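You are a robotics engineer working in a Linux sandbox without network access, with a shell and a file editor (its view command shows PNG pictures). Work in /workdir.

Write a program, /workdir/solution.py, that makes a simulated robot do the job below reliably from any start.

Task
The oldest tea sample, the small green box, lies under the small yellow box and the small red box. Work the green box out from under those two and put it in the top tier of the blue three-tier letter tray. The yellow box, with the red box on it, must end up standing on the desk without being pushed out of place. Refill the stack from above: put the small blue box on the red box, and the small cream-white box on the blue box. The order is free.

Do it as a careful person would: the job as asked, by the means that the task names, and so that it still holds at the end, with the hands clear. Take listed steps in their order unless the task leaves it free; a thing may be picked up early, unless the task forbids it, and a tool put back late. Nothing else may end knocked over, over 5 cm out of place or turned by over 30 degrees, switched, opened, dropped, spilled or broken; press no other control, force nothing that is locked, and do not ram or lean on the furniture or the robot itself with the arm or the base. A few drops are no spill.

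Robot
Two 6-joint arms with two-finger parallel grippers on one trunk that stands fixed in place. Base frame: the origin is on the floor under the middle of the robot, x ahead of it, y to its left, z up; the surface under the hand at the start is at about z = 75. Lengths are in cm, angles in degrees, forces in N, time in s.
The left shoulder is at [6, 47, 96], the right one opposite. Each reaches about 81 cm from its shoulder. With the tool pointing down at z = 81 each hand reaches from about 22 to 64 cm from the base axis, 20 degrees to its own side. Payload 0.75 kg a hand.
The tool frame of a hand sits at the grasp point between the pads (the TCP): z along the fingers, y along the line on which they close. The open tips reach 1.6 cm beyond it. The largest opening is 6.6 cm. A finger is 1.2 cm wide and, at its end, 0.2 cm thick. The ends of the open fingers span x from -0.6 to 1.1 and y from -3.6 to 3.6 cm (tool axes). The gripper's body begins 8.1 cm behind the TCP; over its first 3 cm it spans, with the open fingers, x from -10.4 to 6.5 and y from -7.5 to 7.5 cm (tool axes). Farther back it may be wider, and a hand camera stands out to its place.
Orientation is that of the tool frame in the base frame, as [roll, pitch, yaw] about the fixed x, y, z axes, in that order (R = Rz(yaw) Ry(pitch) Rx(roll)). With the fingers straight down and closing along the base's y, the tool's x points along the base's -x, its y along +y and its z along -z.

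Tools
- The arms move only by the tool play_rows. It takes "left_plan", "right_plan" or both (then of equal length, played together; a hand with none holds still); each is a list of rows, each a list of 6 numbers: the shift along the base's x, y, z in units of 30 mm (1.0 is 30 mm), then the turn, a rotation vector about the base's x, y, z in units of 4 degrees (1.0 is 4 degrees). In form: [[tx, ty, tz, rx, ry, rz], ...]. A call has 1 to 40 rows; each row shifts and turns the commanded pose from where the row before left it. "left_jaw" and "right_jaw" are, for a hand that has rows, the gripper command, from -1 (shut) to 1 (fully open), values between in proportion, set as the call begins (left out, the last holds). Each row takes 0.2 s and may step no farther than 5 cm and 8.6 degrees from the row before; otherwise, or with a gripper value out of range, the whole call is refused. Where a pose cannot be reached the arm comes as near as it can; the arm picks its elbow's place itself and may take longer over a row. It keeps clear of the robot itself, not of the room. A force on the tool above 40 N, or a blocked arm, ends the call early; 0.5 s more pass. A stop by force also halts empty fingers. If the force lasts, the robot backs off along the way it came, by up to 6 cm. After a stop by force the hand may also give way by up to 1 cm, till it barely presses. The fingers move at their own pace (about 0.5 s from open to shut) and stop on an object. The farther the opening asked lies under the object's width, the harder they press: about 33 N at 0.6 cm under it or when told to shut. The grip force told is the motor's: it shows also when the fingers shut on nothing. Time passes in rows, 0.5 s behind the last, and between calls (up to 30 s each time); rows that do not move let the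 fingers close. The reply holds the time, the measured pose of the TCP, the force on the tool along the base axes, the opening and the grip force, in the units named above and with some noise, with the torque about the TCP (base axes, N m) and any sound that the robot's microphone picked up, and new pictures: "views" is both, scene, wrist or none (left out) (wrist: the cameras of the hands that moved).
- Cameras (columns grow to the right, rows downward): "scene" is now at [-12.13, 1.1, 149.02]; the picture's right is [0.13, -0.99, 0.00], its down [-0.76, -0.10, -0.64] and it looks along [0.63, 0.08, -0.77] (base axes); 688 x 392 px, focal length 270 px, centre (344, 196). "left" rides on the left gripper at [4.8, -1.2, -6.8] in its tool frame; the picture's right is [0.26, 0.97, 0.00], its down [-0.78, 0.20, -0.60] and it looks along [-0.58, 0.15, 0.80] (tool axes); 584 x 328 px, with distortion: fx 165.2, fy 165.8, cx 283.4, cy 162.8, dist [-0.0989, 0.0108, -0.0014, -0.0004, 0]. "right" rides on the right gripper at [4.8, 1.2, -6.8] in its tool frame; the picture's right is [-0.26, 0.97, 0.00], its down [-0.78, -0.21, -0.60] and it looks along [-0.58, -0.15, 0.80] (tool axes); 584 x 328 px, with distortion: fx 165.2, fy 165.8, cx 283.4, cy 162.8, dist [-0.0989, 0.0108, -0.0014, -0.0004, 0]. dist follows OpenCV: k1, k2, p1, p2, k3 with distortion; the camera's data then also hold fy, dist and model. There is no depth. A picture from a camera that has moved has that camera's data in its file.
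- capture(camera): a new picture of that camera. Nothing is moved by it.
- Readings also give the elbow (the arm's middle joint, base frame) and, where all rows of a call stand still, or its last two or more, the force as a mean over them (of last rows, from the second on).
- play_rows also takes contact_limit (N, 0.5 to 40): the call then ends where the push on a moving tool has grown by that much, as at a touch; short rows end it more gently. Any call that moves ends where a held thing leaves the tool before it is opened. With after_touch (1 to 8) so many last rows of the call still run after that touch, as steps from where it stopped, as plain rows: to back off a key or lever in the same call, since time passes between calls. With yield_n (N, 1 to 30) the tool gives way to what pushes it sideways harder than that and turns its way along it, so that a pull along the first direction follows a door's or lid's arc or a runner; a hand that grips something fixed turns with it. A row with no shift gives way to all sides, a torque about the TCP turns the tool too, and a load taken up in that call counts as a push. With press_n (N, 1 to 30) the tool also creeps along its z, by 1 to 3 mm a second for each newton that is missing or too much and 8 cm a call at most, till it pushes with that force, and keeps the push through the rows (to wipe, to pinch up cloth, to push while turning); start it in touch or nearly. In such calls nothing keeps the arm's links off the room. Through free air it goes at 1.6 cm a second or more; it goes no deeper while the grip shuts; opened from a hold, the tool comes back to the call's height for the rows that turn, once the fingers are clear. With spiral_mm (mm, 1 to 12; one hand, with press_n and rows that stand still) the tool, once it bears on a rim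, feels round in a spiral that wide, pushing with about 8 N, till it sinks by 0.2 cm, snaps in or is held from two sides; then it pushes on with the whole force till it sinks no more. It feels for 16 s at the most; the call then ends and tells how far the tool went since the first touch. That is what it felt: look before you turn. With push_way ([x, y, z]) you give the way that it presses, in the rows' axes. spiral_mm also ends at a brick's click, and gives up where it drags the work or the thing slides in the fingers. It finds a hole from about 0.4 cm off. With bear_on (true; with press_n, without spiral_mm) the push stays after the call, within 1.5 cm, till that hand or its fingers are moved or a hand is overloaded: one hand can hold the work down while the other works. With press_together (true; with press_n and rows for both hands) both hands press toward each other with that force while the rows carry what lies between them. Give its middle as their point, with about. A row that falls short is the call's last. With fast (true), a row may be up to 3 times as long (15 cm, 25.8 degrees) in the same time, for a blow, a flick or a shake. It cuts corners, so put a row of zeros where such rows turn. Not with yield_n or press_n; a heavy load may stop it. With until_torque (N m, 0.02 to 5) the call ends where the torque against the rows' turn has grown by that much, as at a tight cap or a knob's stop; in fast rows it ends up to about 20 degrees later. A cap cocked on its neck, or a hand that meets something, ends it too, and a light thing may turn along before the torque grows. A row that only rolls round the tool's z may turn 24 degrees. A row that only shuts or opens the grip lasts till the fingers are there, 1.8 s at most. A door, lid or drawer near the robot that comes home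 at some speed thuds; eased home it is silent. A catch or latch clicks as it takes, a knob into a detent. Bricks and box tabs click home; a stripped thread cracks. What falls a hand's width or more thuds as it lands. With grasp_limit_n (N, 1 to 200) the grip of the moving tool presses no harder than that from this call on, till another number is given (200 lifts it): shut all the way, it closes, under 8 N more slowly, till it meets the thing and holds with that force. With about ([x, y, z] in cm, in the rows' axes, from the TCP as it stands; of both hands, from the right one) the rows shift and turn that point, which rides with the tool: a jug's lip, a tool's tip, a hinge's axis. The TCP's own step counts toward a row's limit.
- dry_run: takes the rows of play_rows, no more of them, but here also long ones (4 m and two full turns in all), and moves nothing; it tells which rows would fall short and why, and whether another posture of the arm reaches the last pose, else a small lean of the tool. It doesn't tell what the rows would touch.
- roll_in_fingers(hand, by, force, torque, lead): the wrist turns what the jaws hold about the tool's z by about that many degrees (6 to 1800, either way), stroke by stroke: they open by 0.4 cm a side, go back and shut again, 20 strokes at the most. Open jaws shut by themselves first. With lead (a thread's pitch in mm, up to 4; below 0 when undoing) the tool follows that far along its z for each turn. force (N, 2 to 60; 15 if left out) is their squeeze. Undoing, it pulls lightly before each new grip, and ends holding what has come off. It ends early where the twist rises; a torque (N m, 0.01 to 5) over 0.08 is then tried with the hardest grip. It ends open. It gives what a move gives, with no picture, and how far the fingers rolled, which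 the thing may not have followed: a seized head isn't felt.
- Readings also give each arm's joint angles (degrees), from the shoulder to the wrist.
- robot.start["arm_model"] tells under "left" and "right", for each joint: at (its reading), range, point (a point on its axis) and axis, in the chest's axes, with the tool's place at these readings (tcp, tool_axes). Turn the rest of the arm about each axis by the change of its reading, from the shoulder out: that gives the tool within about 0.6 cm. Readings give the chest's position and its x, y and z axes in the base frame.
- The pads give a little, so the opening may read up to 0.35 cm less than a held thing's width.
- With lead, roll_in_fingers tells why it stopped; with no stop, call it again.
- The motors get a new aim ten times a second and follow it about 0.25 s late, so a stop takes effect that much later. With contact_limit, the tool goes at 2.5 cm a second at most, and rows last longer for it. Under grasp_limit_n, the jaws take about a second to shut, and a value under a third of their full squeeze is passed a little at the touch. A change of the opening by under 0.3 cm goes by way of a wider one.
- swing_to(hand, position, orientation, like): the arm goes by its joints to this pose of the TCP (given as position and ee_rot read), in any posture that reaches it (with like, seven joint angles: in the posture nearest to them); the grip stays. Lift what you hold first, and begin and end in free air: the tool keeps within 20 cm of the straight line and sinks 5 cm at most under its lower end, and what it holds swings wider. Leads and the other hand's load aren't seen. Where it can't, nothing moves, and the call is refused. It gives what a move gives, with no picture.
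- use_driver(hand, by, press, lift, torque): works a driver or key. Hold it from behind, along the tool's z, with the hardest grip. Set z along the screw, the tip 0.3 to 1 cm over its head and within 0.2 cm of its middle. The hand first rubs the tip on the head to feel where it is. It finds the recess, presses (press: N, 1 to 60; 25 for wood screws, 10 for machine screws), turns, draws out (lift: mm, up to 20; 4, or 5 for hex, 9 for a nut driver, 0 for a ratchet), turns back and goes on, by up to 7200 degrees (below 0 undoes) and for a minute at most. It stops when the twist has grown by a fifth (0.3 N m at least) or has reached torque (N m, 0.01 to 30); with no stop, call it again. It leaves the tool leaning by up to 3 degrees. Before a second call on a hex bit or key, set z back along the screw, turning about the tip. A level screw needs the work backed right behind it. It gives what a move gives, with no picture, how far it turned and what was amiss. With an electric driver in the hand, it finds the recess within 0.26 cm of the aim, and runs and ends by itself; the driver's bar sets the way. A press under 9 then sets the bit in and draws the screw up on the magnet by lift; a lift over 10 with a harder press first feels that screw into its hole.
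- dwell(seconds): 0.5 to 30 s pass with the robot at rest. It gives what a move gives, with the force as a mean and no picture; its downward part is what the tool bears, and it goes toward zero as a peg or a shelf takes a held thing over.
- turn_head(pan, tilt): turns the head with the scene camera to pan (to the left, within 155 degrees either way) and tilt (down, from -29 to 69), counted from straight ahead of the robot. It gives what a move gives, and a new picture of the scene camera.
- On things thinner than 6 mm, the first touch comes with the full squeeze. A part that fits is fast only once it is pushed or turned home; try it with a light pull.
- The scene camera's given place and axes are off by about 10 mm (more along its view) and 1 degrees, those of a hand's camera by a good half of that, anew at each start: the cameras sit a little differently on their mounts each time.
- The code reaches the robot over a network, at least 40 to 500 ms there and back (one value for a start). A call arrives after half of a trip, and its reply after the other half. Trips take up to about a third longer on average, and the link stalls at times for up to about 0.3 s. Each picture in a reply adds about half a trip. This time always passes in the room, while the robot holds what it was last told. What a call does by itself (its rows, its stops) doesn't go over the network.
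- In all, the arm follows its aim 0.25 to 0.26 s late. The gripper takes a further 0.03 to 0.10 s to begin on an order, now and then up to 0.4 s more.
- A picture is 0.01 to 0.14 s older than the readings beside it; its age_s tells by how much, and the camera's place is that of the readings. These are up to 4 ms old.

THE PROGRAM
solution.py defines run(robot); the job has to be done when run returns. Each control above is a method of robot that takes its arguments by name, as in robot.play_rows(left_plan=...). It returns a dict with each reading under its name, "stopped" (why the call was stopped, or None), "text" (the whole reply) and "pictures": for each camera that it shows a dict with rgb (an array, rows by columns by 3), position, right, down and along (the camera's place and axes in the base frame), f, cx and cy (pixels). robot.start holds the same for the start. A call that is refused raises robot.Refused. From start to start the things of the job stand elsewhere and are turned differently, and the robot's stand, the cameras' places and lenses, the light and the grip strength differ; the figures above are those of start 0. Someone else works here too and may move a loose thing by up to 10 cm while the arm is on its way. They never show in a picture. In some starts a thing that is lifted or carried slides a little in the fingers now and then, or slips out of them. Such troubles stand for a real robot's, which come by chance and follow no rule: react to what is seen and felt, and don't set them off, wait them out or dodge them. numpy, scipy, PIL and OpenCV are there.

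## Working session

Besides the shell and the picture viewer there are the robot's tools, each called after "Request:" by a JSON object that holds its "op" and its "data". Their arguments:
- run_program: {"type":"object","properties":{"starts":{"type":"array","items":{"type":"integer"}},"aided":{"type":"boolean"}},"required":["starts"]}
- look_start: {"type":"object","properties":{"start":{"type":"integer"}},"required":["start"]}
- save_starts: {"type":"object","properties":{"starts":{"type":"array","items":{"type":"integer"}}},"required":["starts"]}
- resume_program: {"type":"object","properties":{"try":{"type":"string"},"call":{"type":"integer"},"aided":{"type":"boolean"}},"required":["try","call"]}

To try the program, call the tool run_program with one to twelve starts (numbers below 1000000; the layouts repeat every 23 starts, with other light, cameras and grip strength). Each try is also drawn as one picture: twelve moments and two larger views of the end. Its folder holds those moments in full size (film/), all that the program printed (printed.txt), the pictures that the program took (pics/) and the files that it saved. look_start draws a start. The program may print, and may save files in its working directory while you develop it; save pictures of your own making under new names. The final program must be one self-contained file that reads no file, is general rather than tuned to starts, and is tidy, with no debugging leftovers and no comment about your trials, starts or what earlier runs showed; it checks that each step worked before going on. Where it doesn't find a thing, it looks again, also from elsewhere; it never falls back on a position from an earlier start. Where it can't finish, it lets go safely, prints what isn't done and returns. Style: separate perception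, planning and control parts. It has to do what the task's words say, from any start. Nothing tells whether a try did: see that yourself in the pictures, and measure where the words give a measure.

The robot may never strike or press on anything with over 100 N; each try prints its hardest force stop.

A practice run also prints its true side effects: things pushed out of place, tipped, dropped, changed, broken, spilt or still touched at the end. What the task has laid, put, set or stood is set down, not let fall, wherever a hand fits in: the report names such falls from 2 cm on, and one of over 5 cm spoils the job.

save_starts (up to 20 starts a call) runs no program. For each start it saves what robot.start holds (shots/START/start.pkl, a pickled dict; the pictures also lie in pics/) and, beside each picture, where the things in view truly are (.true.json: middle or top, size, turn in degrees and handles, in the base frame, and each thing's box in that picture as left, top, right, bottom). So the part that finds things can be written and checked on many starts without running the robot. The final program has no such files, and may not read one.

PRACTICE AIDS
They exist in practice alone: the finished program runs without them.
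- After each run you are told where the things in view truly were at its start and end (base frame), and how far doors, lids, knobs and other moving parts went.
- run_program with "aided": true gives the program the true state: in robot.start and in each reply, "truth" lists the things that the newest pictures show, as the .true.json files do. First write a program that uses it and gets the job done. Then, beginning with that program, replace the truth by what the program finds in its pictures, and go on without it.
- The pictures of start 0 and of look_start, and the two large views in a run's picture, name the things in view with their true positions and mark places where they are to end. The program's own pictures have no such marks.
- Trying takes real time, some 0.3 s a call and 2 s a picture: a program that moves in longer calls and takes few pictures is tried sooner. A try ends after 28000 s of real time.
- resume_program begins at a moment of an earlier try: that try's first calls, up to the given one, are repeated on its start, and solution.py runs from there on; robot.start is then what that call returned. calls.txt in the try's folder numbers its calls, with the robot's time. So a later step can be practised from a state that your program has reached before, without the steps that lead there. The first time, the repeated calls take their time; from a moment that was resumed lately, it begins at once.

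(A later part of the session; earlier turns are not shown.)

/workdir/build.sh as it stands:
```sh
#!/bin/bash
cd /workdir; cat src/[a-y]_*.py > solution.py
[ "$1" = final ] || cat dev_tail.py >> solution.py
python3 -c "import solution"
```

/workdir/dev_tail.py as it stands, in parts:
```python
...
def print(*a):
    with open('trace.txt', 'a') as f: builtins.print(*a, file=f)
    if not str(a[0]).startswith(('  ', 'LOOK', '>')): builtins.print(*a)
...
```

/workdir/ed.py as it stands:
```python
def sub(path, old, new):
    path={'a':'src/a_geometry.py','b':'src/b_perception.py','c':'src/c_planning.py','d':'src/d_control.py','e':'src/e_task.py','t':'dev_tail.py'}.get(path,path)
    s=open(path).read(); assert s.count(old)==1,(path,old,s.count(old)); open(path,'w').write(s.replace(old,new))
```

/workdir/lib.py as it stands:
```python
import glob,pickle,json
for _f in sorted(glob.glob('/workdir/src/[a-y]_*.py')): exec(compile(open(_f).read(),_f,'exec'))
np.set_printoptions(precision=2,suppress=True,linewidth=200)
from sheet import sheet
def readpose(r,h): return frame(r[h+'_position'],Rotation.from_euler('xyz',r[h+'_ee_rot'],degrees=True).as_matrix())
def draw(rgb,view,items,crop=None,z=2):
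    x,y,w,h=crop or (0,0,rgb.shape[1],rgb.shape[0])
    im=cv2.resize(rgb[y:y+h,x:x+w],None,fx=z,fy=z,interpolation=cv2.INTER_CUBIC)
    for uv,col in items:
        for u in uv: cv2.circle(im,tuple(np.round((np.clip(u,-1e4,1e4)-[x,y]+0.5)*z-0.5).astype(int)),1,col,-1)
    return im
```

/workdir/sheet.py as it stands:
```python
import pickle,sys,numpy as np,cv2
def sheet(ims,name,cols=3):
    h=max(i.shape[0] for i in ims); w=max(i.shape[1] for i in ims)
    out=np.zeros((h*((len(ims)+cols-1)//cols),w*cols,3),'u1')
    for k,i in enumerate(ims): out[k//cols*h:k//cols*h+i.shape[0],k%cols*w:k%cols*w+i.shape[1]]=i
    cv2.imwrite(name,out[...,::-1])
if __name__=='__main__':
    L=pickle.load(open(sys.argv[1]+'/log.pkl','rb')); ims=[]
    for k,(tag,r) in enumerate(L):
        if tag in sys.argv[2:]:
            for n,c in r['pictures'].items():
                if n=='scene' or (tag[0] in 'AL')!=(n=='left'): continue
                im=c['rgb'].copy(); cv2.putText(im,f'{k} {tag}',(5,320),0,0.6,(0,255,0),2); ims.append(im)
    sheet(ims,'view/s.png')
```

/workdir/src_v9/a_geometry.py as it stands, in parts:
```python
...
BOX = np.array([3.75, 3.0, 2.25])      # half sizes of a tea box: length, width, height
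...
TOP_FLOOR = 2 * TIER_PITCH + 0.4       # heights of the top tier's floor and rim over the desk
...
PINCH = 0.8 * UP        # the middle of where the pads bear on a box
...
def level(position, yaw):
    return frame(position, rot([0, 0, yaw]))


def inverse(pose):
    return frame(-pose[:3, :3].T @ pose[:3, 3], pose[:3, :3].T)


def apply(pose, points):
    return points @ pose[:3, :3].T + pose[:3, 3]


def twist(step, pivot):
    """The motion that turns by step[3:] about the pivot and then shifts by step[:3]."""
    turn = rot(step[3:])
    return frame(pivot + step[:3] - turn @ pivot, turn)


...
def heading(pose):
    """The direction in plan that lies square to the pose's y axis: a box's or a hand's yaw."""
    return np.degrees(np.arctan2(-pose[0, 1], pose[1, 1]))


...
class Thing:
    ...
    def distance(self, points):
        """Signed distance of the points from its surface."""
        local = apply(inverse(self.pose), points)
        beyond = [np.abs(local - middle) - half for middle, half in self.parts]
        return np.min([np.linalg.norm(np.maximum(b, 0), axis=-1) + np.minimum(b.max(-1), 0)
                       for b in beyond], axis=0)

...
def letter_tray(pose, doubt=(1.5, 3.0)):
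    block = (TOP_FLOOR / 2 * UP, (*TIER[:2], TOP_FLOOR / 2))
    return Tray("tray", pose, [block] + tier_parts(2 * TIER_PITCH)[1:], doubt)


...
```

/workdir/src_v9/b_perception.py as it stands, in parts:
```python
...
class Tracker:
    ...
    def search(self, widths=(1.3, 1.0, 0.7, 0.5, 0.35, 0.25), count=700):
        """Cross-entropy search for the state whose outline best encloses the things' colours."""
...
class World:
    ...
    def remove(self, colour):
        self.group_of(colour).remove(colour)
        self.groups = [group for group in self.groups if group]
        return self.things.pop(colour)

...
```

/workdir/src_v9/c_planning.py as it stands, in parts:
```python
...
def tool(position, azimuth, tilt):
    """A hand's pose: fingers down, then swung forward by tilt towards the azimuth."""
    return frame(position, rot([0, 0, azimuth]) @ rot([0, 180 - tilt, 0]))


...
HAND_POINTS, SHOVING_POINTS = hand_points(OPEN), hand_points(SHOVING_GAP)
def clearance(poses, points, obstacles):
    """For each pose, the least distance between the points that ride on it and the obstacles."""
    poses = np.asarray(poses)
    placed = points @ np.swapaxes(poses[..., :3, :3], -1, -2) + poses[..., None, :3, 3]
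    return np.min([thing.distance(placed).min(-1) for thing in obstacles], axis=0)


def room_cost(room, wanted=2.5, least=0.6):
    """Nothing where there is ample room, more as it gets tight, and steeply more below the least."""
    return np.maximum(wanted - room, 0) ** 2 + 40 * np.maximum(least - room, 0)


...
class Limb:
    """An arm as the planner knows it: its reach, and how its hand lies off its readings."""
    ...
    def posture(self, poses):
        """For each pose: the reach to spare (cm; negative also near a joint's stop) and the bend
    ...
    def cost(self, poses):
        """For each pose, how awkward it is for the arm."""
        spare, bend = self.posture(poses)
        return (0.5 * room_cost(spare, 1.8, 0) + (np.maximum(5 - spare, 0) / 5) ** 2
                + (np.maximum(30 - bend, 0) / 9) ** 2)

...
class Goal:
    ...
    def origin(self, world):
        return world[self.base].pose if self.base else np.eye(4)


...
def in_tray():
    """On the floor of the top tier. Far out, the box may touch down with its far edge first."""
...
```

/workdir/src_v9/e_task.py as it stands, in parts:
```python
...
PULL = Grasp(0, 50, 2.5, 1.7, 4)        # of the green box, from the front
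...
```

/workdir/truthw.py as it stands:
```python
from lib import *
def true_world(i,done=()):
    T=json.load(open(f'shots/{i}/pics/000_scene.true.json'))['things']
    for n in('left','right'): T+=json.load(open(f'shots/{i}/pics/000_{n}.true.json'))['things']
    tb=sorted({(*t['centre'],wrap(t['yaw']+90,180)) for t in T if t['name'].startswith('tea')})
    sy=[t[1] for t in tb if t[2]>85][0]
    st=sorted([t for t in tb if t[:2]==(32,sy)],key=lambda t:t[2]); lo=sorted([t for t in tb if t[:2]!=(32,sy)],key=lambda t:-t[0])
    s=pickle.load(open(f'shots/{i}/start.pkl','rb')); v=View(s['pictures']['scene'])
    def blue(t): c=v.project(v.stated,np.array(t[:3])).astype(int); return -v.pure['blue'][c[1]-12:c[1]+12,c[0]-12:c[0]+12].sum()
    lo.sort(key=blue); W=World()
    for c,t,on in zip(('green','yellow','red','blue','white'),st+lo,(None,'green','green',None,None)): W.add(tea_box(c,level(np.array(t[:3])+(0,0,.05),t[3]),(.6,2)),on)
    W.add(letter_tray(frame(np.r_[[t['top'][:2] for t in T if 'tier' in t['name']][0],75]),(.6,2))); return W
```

```bash
cd /workdir; cat > _t.py <<'E'
from lib import *
import re,sys
for f in sorted(glob.glob('runs/03[2-5]*/trace.txt')):
    L=open(f).read().split('\n')
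    try: i=max(k for k,l in enumerate(L) if l.startswith('> inspect') and 'green' in l)
    except ValueError: continue
    j=max(k for k in range(i) if 'jaw' in L[k]); 
    m=[re.search(r'to \((\S+) (\S+) (\S+) az(\S+) t(\S+)\) miss \[(.*?)\]',l) for l in L[j-1:j]][0]
    x,y,z,az,t=map(float,m.groups()[:5]); miss=np.array(m.group(6).split(),float)
    lk=[l for l in L[:j] if l.startswith('LOOK') and 'tray[' in l][-1]; tx,ty,ta=map(float,re.search(r'tray\[\S+ \S+ (\S+) (\S+) (\S+)\]',lk).groups())
    P=tool(np.array([x,y,z])+miss,az,t); T=letter_tray(level((tx,ty,75),ta)); TT=letter_tray(level((65,2.5*np.sign(ty),75),0))
    pts=apply(P,HAND_POINTS); d=T.distance(pts)
    print(f[5:20],'hand %.1f %.1f %.1f az%.0f t%.0f'%(*P[:3,3],az,t),'tray',tx,ty,ta,'room %.2f true %.2f'%(d.min(),TT.distance(pts).min()),HAND_POINTS[d.argmin()])
E
python3 _t.py
```

```text
032_start126/tr hand 59.8 -5.3 101.2 az30 t45 tray 65.4 2.7 0.0 room 0.01 true 0.20 [ 2.48  5.38 -2.95]
032_start127/tr hand 61.4 -7.6 101.5 az30 t44 tray 65.2 -1.7 -0.0 room 1.08 true 1.17 [ 3.04  5.76 -4.47]
032_start128/tr hand 59.4 -4.7 101.3 az19 t48 tray 64.9 2.8 -0.0 room 0.06 true 0.06 [ 2.85  5.61 -3.71]
032_start129/tr hand 59.8 -5.6 101.1 az39 t44 tray 65.0 2.6 0.0 room -0.10 true -0.10 [ 2.48 -5.38 -2.95]
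032_start130/tr hand 59.0 -5.2 101.1 az28 t42 tray 64.6 2.6 -1.0 room 0.12 true 0.06 [ 2.48 -5.38 -2.95]
032_start131/tr hand 58.9 -4.5 101.3 az29 t45 tray 64.8 3.3 -1.0 room 0.03 true 0.05 [ 2.48  5.38 -2.95]
032_start132/tr hand 59.0 -4.6 100.8 az18 t42 tray 65.0 3.0 -0.0 room 0.09 true 0.09 [ 2.85  5.61 -3.71]
032_start133/tr hand 59.4 -5.3 101.6 az18 t43 tray 65.1 2.2 -0.0 room 0.76 true 0.72 [ 2.85  5.61 -3.71]
033_start133/tr hand 59.2 -5.2 100.4 az29 t45 tray 65.1 2.7 -1.0 room -0.15 true -0.17 [ 2.48  5.38 -2.95]
033_start134/tr hand 59.6 -4.6 101.2 az9 t48 tray 64.4 2.7 0.0 room 0.61 true 0.24 [ 3.04  5.76 -4.47]
033_start135/tr hand 60.2 -4.7 100.9 az18 t47 tray 64.9 2.7 -1.0 room 0.15 true 0.15 [ 3.04 -5.76 -4.47]
033_start136/tr hand 61.7 -8.2 101.2 az28 t45 tray 65.0 -2.6 -1.0 room 0.79 true 0.79 [ 5.28  2.2  -6.88]
033_start137/tr hand 59.4 -5.7 101.2 az30 t43 tray 64.9 2.2 0.0 room 0.08 true 0.03 [ 2.48  5.38 -2.95]
033_start138/tr hand 61.5 -3.8 101.2 az29 t47 tray 65.3 2.3 -1.0 room 0.52 true 0.52 [ 5.28  0.73 -6.88]
034_start139/tr hand 64.2 -1.7 100.9 az39 t60 tray 65.2 2.9 -1.0 room 1.11 true 1.11 [ 2.2  7.5 -7.5]
034_start140/tr hand 60.1 -9.3 101.0 az9 t42 tray 65.1 -2.1 -0.0 room 0.86 true 0.92 [ 3.04  5.76 -4.47]
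034_start141/tr hand 60.8 -4.1 101.3 az30 t48 tray 65.1 2.7 1.0 room 0.34 true 0.35 [ 5.28 -0.73 -6.88]
034_start142/tr hand 59.2 -5.3 101.1 az30 t44 tray 65.0 2.6 -0.0 room -0.16 true -0.16 [ 2.48  5.38 -2.95]
034_start143/tr hand 61.3 -9.2 101.2 az30 t44 tray 65.2 -3.3 -0.0 room 0.77 true 0.77 [ 3.04  5.76 -4.47]
034_start144/tr hand 60.3 -3.7 101.5 az39 t49 tray 64.8 3.3 0.0 room 0.13 true 0.13 [ 2.85  5.61 -3.71]
034_start145/tr hand 60.5 -4.3 100.9 az40 t44 tray 64.9 2.8 0.0 room 0.07 true -0.02 [ 2.85  5.61 -3.71]
034_start146/tr hand 60.5 -4.6 100.9 az40 t44 tray 65.1 2.6 -0.0 room -0.01 true -0.01 [ 2.85  5.61 -3.71]
034_start147/tr hand 61.3 -8.7 101.3 az31 t42 tray 65.0 -2.8 0.0 room 1.01 true 1.01 [ 3.04  5.76 -4.47]
034_start148/tr hand 63.9 -2.3 101.0 az39 t58 tray 64.9 2.3 -1.0 room 1.36 true 1.10 [ 4.92  2.2  -9.12]
034_start149/tr hand 59.4 -5.4 101.2 az29 t46 tray 65.1 2.4 -0.0 room -0.12 true -0.02 [ 2.48  5.38 -2.95]
034_start150/tr hand 61.3 -9.1 101.2 az21 t42 tray 65.1 -2.4 0.0 room 1.08 true 1.14 [ 2.85 -5.61 -3.71]
035_start500013 hand 59.4 -5.6 101.0 az28 t44 tray 65.1 2.2 -1.0 room 0.04 true -0.08 [ 2.48  5.38 -2.95]
035_start500014 hand 59.5 -5.1 101.2 az38 t42 tray 65.0 2.9 -1.0 room 0.10 true 0.10 [ 2.48 -5.38 -2.95]
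035_start500015 hand 58.8 -5.4 100.5 az30 t46 tray 64.6 2.6 -0.0 room -0.16 true 0.09 [ 2.48  5.38 -2.95]
035_start500016 hand 60.4 -4.6 100.9 az39 t44 tray 64.9 2.6 0.0 room -0.05 true -0.05 [ 2.85  5.61 -3.71]
035_start500017 hand 58.8 -5.9 100.9 az30 t44 tray 64.6 2.1 -0.0 room -0.18 true -0.03 [ 2.48  5.38 -2.95]
035_start500018 hand 61.6 -9.4 101.1 az30 t44 tray 65.2 -3.6 0.0 room 0.79 true 0.58 [ 3.04  5.76 -4.47]
035_start500019 hand 60.4 -4.4 101.1 az40 t45 tray 64.6 2.7 0.0 room 0.23 true 0.07 [ 2.85 -5.61 -3.71]
035_start500020 hand 60.5 -4.5 100.8 az39 t44 tray 65.1 2.7 0.0 room -0.07 true -0.01 [ 2.85  5.61 -3.71]
035_start500021 hand 59.5 -3.7 100.7 az27 t44 tray 64.4 3.2 -2.0 room 0.16 true 0.19 [ 2.85  5.61 -3.71]
035_start500022 hand 60.0 -9.5 101.0 az9 t44 tray 64.9 -2.1 -0.0 room 0.76 true 0.68 [ 3.04  5.76 -4.47]
035_start500023 hand 60.4 -4.2 101.2 az40 t44 tray 64.6 2.7 -0.0 room 0.35 true 0.26 [ 2.85  5.61 -3.71]
035_start500024 hand 60.2 -3.7 101.0 az40 t47 tray 64.7 3.5 0.0 room -0.10 true 0.01 [ 2.85  5.61 -3.71]
```

```bash
cd /workdir; cat t_touch.py; python3 t_touch.py '03[2-5]*' | tail -40
```

```text
import glob,re,sys,pickle,numpy as np
np.set_printoptions(precision=2,suppress=True,linewidth=200)
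rows=[]
for pat in sys.argv[1:]:
  for run in sorted(glob.glob('runs/'+pat)):
    try: T=open(run+'/trace.txt').read().splitlines(); C=pickle.load(open(run+'/calls.pkl','rb'))
    except Exception: continue
    for i,l in enumerate(T):
        if l.startswith('> lower'):
            side=l.split()[2]; j=i+1; mv=[]
            while j<len(T) and not ('jaw' in T[j] or T[j].startswith('>')):
                m=re.match(r'\s+#(\d+) t\d+ . n(\d+) to \((\S+) (\S+) (\S+) .* miss \[(.*?)\]',T[j])
                if m: mv.append((int(m[1]),float(m[3]),float(m[5]),float(m[6].split()[2])))
                j+=1
            if j<len(T) and 'jaw' in T[j]:
                n=int(re.search(r'#(\d+)',T[j])[1]); z=lambda k:C[k][2][side+'_position'][2]
                kind='tray' if mv[-1][1]>50 else 'desk' if mv[-1][2]<81 else 'stack'
                rows.append((kind,run[5:],mv[-1][3],z(mv[-1][0])-z(mv[-1][0]-1),z(n-1)-z(mv[-1][0]),z(n)-z(n-1),C[mv[-1][0]][2][side+'_joint angles'][1]-C[mv[-1][0]-1][2][side+'_joint angles'][1]))
for kind in ('tray','desk','stack'):
    R=[r for r in rows if r[0]==kind]; A=np.array([r[2:] for r in R])
    print(kind,len(R),'short, last step, back-off rise, jaw, shoulder'); print(np.percentile(A,[0,10,50,90,100],axis=0))
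    for r in R:
        if r[4]>0.45 or r[2]>1.0 or abs(r[5])>0.5: print('   ',r[1],np.array(r[2:]))
tray 38 short, last step, back-off rise, jaw, shoulder
[[ 0.27 -0.9  -0.17 -0.47 -1.1 ]
 [ 0.32 -0.1  -0.01 -0.37 -0.7 ]
 [ 0.55 -0.02  0.01 -0.18 -0.3 ]
 [ 0.71  0.01  0.02  0.01  0.  ]
 [ 0.77  0.07  0.03  0.09  0.  ]]
desk 38 short, last step, back-off rise, jaw, shoulder
[[ 0.38 -1.13 -0.03 -0.78  0.  ]
 [ 0.41 -1.06 -0.01 -0.27  0.57]
 [ 0.43 -0.98  0.   -0.04  0.9 ]
 [ 0.48 -0.83  0.01  0.    1.1 ]
 [ 1.66 -0.26  0.01  0.05  1.7 ]]
    034_start149 [ 1.66 -0.26  0.   -0.78  0.  ]
stack 83 short, last step, back-off rise, jaw, shoulder
[[ 0.25 -1.37 -0.04 -0.51 -0.2 ]
 [ 0.3  -1.21 -0.03 -0.3   0.  ]
 [ 0.39 -1.02 -0.01 -0.09  0.4 ]
 [ 0.67 -0.11  0.05  0.01  1.  ]
 [ 1.36  0.11  0.11  0.04  1.4 ]]
    033_start134 [ 1.36 -0.1   0.01 -0.29  0.  ]
    034_start144 [ 0.33 -1.    0.01 -0.51  0.1 ]
```

```bash
cd /workdir; cat > solution.py <<'E'
import numpy as np
def run(robot):
    def show(tag):
        r = robot.play_rows(right_plan=[[0]*6]*2, views="both")
        print(tag, r['right_position'], r['right_ee_rot'], r['right_width'])
        for t in r['truth']:
            if 'middle' in t and t['middle'][2] > 95 or 'tier' in t['name']: print('   ', t)
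        return r
    show('a')
    robot.play_rows(right_plan=[[0]*6]*6, right_jaw=1, grasp_limit_n=15)
    show('b')
E
sed -n 110,120p runs/035_start500017/calls.txt
```

```text
110 231.1 s play_rows
111 232.7 s play_rows
112 234.2 s play_rows
113 236.2 s play_rows
114 237.4 s play_rows
115 239.0 s play_rows
116 240.2 s play_rows
117 242.0 s play_rows
118 244.6 s play_rows
119 245.8 s play_rows
120 248.2 s play_rows
```

Request:
{"op": "resume_program", "data": {"try": "035_start500017", "call": 116, "aided": true}}

```text
start 500017: the program ran to its end; ended at 244 s after 3 calls; force stops 0; side effects: trays b is still touched; picture: runs/036_start500017/film.png
truly, at the start (base frame, cm): tea sample box middle [32.0, 5.8, 77.2], turned -90.0 degrees; out-tray stack upper tier top [65.0, 2.5, 97.0], turned -90.0 degrees; tea sample box middle [46.8, 3.0, 77.2], turned 124.0 degrees; tea sample box middle [32.0, 5.8, 86.2], turned -90.0 degrees; tea sample box middle [22.4, -3.1, 77.2], turned 7.0 degrees; tea sample box middle [32.0, 5.8, 81.7], turned -90.0 degrees; tied bundle of flat boxes middle [42.5, 36.0, 82.5], turned -86.0 degrees; flat gift box middle [43.4, 34.6, 77.8], turned -94.0 degrees; flat gift box middle [42.4, 35.3, 76.2], turned -90.0 degrees; flat gift box middle [43.4, 36.1, 77.0], turned -87.0 degrees; flat gift box middle [42.5, 35.6, 75.4], turned -90.0 degrees; red ledger middle [65.0, 3.0, 87.4], turned -90.0 degrees; out-tray stack middle [65.0, 2.5, 88.3], turned -90.0 degrees
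truly, at the end (base frame, cm): tea sample box middle [60.1, -4.2, 99.2], turned -61.0 degrees; out-tray stack upper tier top [64.9, 2.5, 97.0], turned -90.0 degrees; tea sample box middle [46.8, 3.0, 77.2], turned 124.0 degrees; tea sample box middle [31.9, 6.0, 81.7], turned -91.0 degrees; tea sample box middle [25.4, -5.8, 77.2], turned 7.0 degrees; out-tray stack middle [64.9, 2.5, 88.3], turned -90.0 degrees; red ledger middle [64.9, 3.0, 87.4], turned -90.0 degrees; tied bundle of flat boxes middle [42.5, 36.0, 82.5], turned -86.0 degrees; flat gift box middle [43.4, 34.6, 77.8], turned -94.0 degrees; flat gift box middle [43.4, 36.1, 77.0], turned -87.0 degrees; flat gift box middle [42.4, 35.3, 76.2], turned -90.0 degrees; flat gift box middle [42.5, 35.6, 75.4], turned -90.0 degrees; tea sample box middle [31.9, 6.0, 77.2], turned -91.0 degrees
a [58.17, -5.57, 101.1] [174.6, 43.0, -156.9] 5.8
    {'name': 'out-tray stack upper tier', 'top': [65.0, 2.5, 97.0], 'size': [28.0, 22.0], 'yaw': -90.0}
b [58.29, -5.72, 101.1] [174.8, 42.9, -156.5] 6.6
    {'name': 'out-tray stack upper tier', 'top': [64.9, 2.5, 97.0], 'size': [28.0, 22.0], 'yaw': -90.0}
```

```bash
cd /workdir; ./build.sh; cat > _t.py <<'E'
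from lib import *
from truthw import true_world
limb=Limb('right'); G=in_tray()
flatz=TOP_FLOOR+BOX[2]
for lay in (0,2):
  W=true_world(lay); W.remove('green')
  for swing in (0,8,16):
   grip=twist(np.r_[0,0,0,0,swing,0],PINCH)@PULL.grip()
   hands,hovers=(G.origin(W)@p@inverse(grip) for p in (G.poses,G.hovers))
   b=G.costs+np.maximum(limb.cost(hands),limb.cost(hovers)); o=np.argsort(b)[:5000]
   sunk=hands[o].copy(); sink=G.poses[o,2,3]-flatz; sunk[:,2,3]-=sink
   r0=clearance(hands[o],HAND_POINTS,[W['tray']]); r1=clearance(sunk,HAND_POINTS,[W['tray']])
   for name,r in (('now',r0),('half',(r0+r1)/2),('sunk',r1)):
     c=b[o]+room_cost(r,wanted=2.2); k=c.argmin(); P=hands[o[k]]
     print(lay,swing,name,'cost %.1f'%c[k],'hand',P[:3,3],'az%.0f t%.0f'%(heading(P),np.degrees(np.arcsin(-P[2,0]))),'sink %.2f room %.2f %.2f'%(sink[k],r0[k],r1[k]),'spare %.2f %.2f'%(limb.posture([P])[0][0],limb.posture([hovers[o[k]]])[0][0]))
E
python3 _t.py; python3 - <<'E'
import glob,re,numpy as np
out=[]
for f in sorted(glob.glob('/workdir/runs/03[2-5]*/trace.txt')):
    L=open(f).read().split('\n')
    i=max(k for k,l in enumerate(L) if l.startswith('> inspect') and 'green' in l)
    j=max(k for k in range(i) if 'jaw' in L[k]); s=max(k for k in range(j) if L[k].startswith('> lower'))
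    M=[re.search(r'to \((\S+) (\S+) (\S+) az(\S+) t(\S+)\) miss \[(.*?)\]',l) for l in L[s+1:j]]; M=[m for m in M if m]
    z=[float(m[3]) for m in M]; last=M[-1]
    same=[float(m[3]) for m in M if m[1]==last[1] and m[5]==last[5]]
    h=re.search(r't(\S+)\) miss',L[j+1])
    out.append((float(last[3])+float(last[6].split()[2])-(same[0]-1),float(h[1])-float(last[5]),float(last[6].split()[2])))
print(np.round(out,2).tolist())
E
```

```text
0 0 now cost 3.4 hand [ 59.36  -5.44 101.78] az30 t42 sink 0.50 room 0.72 0.22 spare 1.40 2.25
0 0 half cost 4.4 hand [ 59.22  -5.15 101.78] az20 t42 sink 0.50 room 0.82 0.45 spare 0.71 1.43
0 0 sunk cost 7.6 hand [ 60.36  -4.44 101.78] az30 t42 sink 0.50 room 1.04 0.55 spare 0.09 0.97
0 8 now cost 3.4 hand [ 59.47  -5.06 102.09] az20 t46 sink 0.73 room 0.98 0.28 spare 1.58 3.81
0 8 half cost 4.4 hand [ 59.47  -5.06 102.09] az20 t46 sink 0.73 room 0.98 0.28 spare 1.58 3.81
0 8 sunk cost 5.8 hand [ 60.47  -4.06 102.09] az20 t46 sink 0.73 room 1.28 0.68 spare 0.25 2.50
0 16 now cost 2.0 hand [ 64.21  -2.   101.2 ] az40 t62 sink 0.26 room 1.18 0.93 spare 1.80 1.21
0 16 half cost 2.3 hand [ 64.21  -2.   101.2 ] az40 t62 sink 0.26 room 1.18 0.93 spare 1.80 1.21
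0 16 sunk cost 2.6 hand [ 64.21  -2.   101.2 ] az40 t62 sink 0.26 room 1.18 0.93 spare 1.80 1.21
2 0 now cost 1.5 hand [ 61.36  -8.44 101.78] az30 t42 sink 0.50 room 1.56 1.11 spare 1.65 2.51
2 0 half cost 1.8 hand [ 61.22  -9.15 101.78] az20 t42 sink 0.50 room 1.51 1.22 spare 1.70 2.45
2 0 sunk cost 2.0 hand [ 61.22  -9.15 101.78] az20 t42 sink 0.50 room 1.51 1.22 spare 1.70 2.45
2 8 now cost 1.0 hand [ 64.25  -6.97 101.29] az40 t54 sink 0.26 room 1.57 1.57 spare 2.40 1.69
2 8 half cost 1.0 hand [ 64.25  -6.97 101.29] az40 t54 sink 0.26 room 1.57 1.57 spare 2.40 1.69
2 8 sunk cost 1.0 hand [ 64.25  -6.97 101.29] az40 t54 sink 0.26 room 1.57 1.57 spare 2.40 1.69
2 16 now cost 0.9 hand [ 65.97  -4.67 101.2 ] az30 t62 sink 0.26 room 2.16 1.96 spare 1.88 1.28
2 16 half cost 0.9 hand [ 65.97  -4.67 101.2 ] az30 t62 sink 0.26 room 2.16 1.96 spare 1.88 1.28
2 16 sunk cost 0.9 hand [ 65.97  -4.67 101.2 ] az30 t62 sink 0.26 room 2.16 1.96 spare 1.88 1.28
[[-0.83, 8.0, 0.57], [-0.39, 8.0, 0.51], [-1.08, 12.0, 0.32], [-0.73, 8.0, 0.67], [-0.72, 8.0, 0.68], [-0.6, 8.0, 0.3], [-0.78, 8.0, 0.62], [-0.03, 8.0, 0.37], [-1.48, 8.0, 0.42], [-0.63, 8.0, 0.27], [-1.26, 12.0, 0.64], [-0.46, 8.0, 0.44], [-0.77, 8.0, 0.63], [-0.63, 8.0, 0.77], [-0.38, 4.0, 0.52], [-0.88, 8.0, 0.52], [-1.06, 11.9, 0.34], [-0.98, 8.0, 0.42], [-0.79, 8.0, 0.61], [-0.66, 12.0, 0.74], [-0.75, 8.0, 0.65], [-0.79, 8.0, 0.61], [-0.67, 8.0, 0.73], [-0.33, 4.0, 0.57], [-0.91, 8.0, 0.49], [-0.73, 8.0, 0.67], [-1.19, 12.0, 0.71], [-0.54, 8.0, 0.36], [-1.44, 8.0, 0.46], [-0.72, 8.0, 0.68], [-0.9, 8.0, 0.5], [-0.74, 8.0, 0.66], [-1.09, 12.0, 0.31], [-0.79, 8.0, 0.61], [-1.11, 8.0, 0.29], [-0.86, 8.0, 0.54], [-1.18, 12.0, 0.72], [-0.89, 8.0, 0.51]]
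```

```bash
cd /workdir; ./build.sh final; wc -l solution.py; awk 'length>120' solution.py | head; python3 - <<'E'
import ast,re,collections
src=open('/workdir/solution.py').read(); T=ast.parse(src)
words=collections.Counter()
for n in ast.walk(T):
    if isinstance(n,ast.Name) and isinstance(n.ctx,ast.Load): words[n.id]+=1
    if isinstance(n,ast.Attribute) and isinstance(n.ctx,ast.Load): words[n.attr]+=1
for n in ast.walk(T):
    if isinstance(n,(ast.FunctionDef,ast.ClassDef)) and not words[n.name] and not n.name.startswith('__'): print('unused def',n.name)
    if isinstance(n,ast.Name) and isinstance(n.ctx,ast.Store) and not words[n.id] and n.id!='_': print('unused name',n.id,n.lineno)
    if isinstance(n,ast.Attribute) and isinstance(n.ctx,ast.Store) and not words[n.attr]: print('unused attr',n.attr,n.lineno)
    if isinstance(n,(ast.Import,ast.ImportFrom)):
        for a in n.names:
            if not words[(a.asname or a.name)]: print('unused import',a.name)
    if isinstance(n,ast.FunctionDef):
        loads={m.id for m in ast.walk(n) if isinstance(m,ast.Name) and isinstance(m.ctx,ast.Load)}
        stores={m.id for m in ast.walk(n) if isinstance(m,ast.Name) and isinstance(m.ctx,ast.Store)}|{a.arg for a in n.args.args}
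        for s in stores-loads-{'_','self'}: print('unused local',n.name,s)
E
grep -n -i -E 'open\(|pickle|truth|trial|earlier|start [0-9]|run [0-9]|debug|TODO|print\(' solution.py
```

```text
1904 solution.py
unused def run
unused local hides eye
1876:            print(trouble)
1900:                print(f"Not done: the {colour} box does not stand on the {base or 'desk'}.")
```

```bash
cd /workdir; cat > _e.py <<'E'
from ed import sub
sub('e','''        """Takes one step; returns whether it went well."""
        try:
            step()
            return True
        except Trouble as trouble:
''','''        """Takes one step; returns whether it went well. A fit that can't be computed fails it too."""
        try:
            step()
            return True
        except (Trouble, ValueError, cv2.error) as trouble:
''')
E
python3 _e.py; ./build.sh final; rm -rf src_v9; cp -r src src_v9; cp solution.py solution_final_a.py; md5sum solution.py; tail -42 solution.py; python3 -c "print([s%23 for s in range(730000,730023)])"
```

```text
5f1e9169c36b3ce81405a0bb18a1235d  solution.py
        if world.group_of("green") == ["green"]:
            waiting.sort(key=lambda colour: colour == "green")      # it is taken up more easily once the desk is clear
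        pile = [waiting[0]] + world.above(waiting[0])
        if "yellow" in pile and set(world.above("yellow")) <= {"red"} & self.done:
            return self.ease
        return partial(self.transfer, pile[-1], self.aside(pile[-1]) if pile[1:] else self.goal_of(pile[0]))

    def attempt(self, step):
        """Takes one step; returns whether it went well. A fit that can't be computed fails it too."""
        try:
            step()
            return True
        except (Trouble, ValueError, cv2.error) as trouble:
            print(trouble)
            if isinstance(trouble, Slipped):
                self.lose_load(trouble.arm)
            return False

    def let_go(self, arm):
        """Sets the hand's load down on whatever is below it, and opens the hand."""
        if arm.load:
            below = arm.holding_at(self.home if arm.held.colour == "yellow" else arm.load_at(DESK))
            arm.move(shifted(below, (arm.pose[2, 3] - below[2, 3]) * UP), pace=0.7)
            arm.feel_to(below)
            self.release(arm, arm.pose @ arm.held.pose, (1.0, 5.0))
            self.withdraw(arm)

    def work(self):
        troubles = 0
        for _ in range(MOST_STEPS):
            if troubles >= MOST_TROUBLES or (step := self.next_step()) is None:
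                break
            troubles += not self.attempt(step)
        for action, arm in itertools.product((self.let_go, self.park), self.arms):
            self.attempt(partial(action, arm))
        for colour, base in BASES.items():
            if colour not in self.done - self.world.lost:
                print(f"Not done: the {colour} box does not stand on the {base or 'desk'}.")


def run(robot):
    Job(robot).work()
[3, 4, 5, 6, 7, 8, 9, 10, 11, 12, 13, 14, 15, 16, 17, 18, 19, 20, 21, 22, 0, 1, 2]
```

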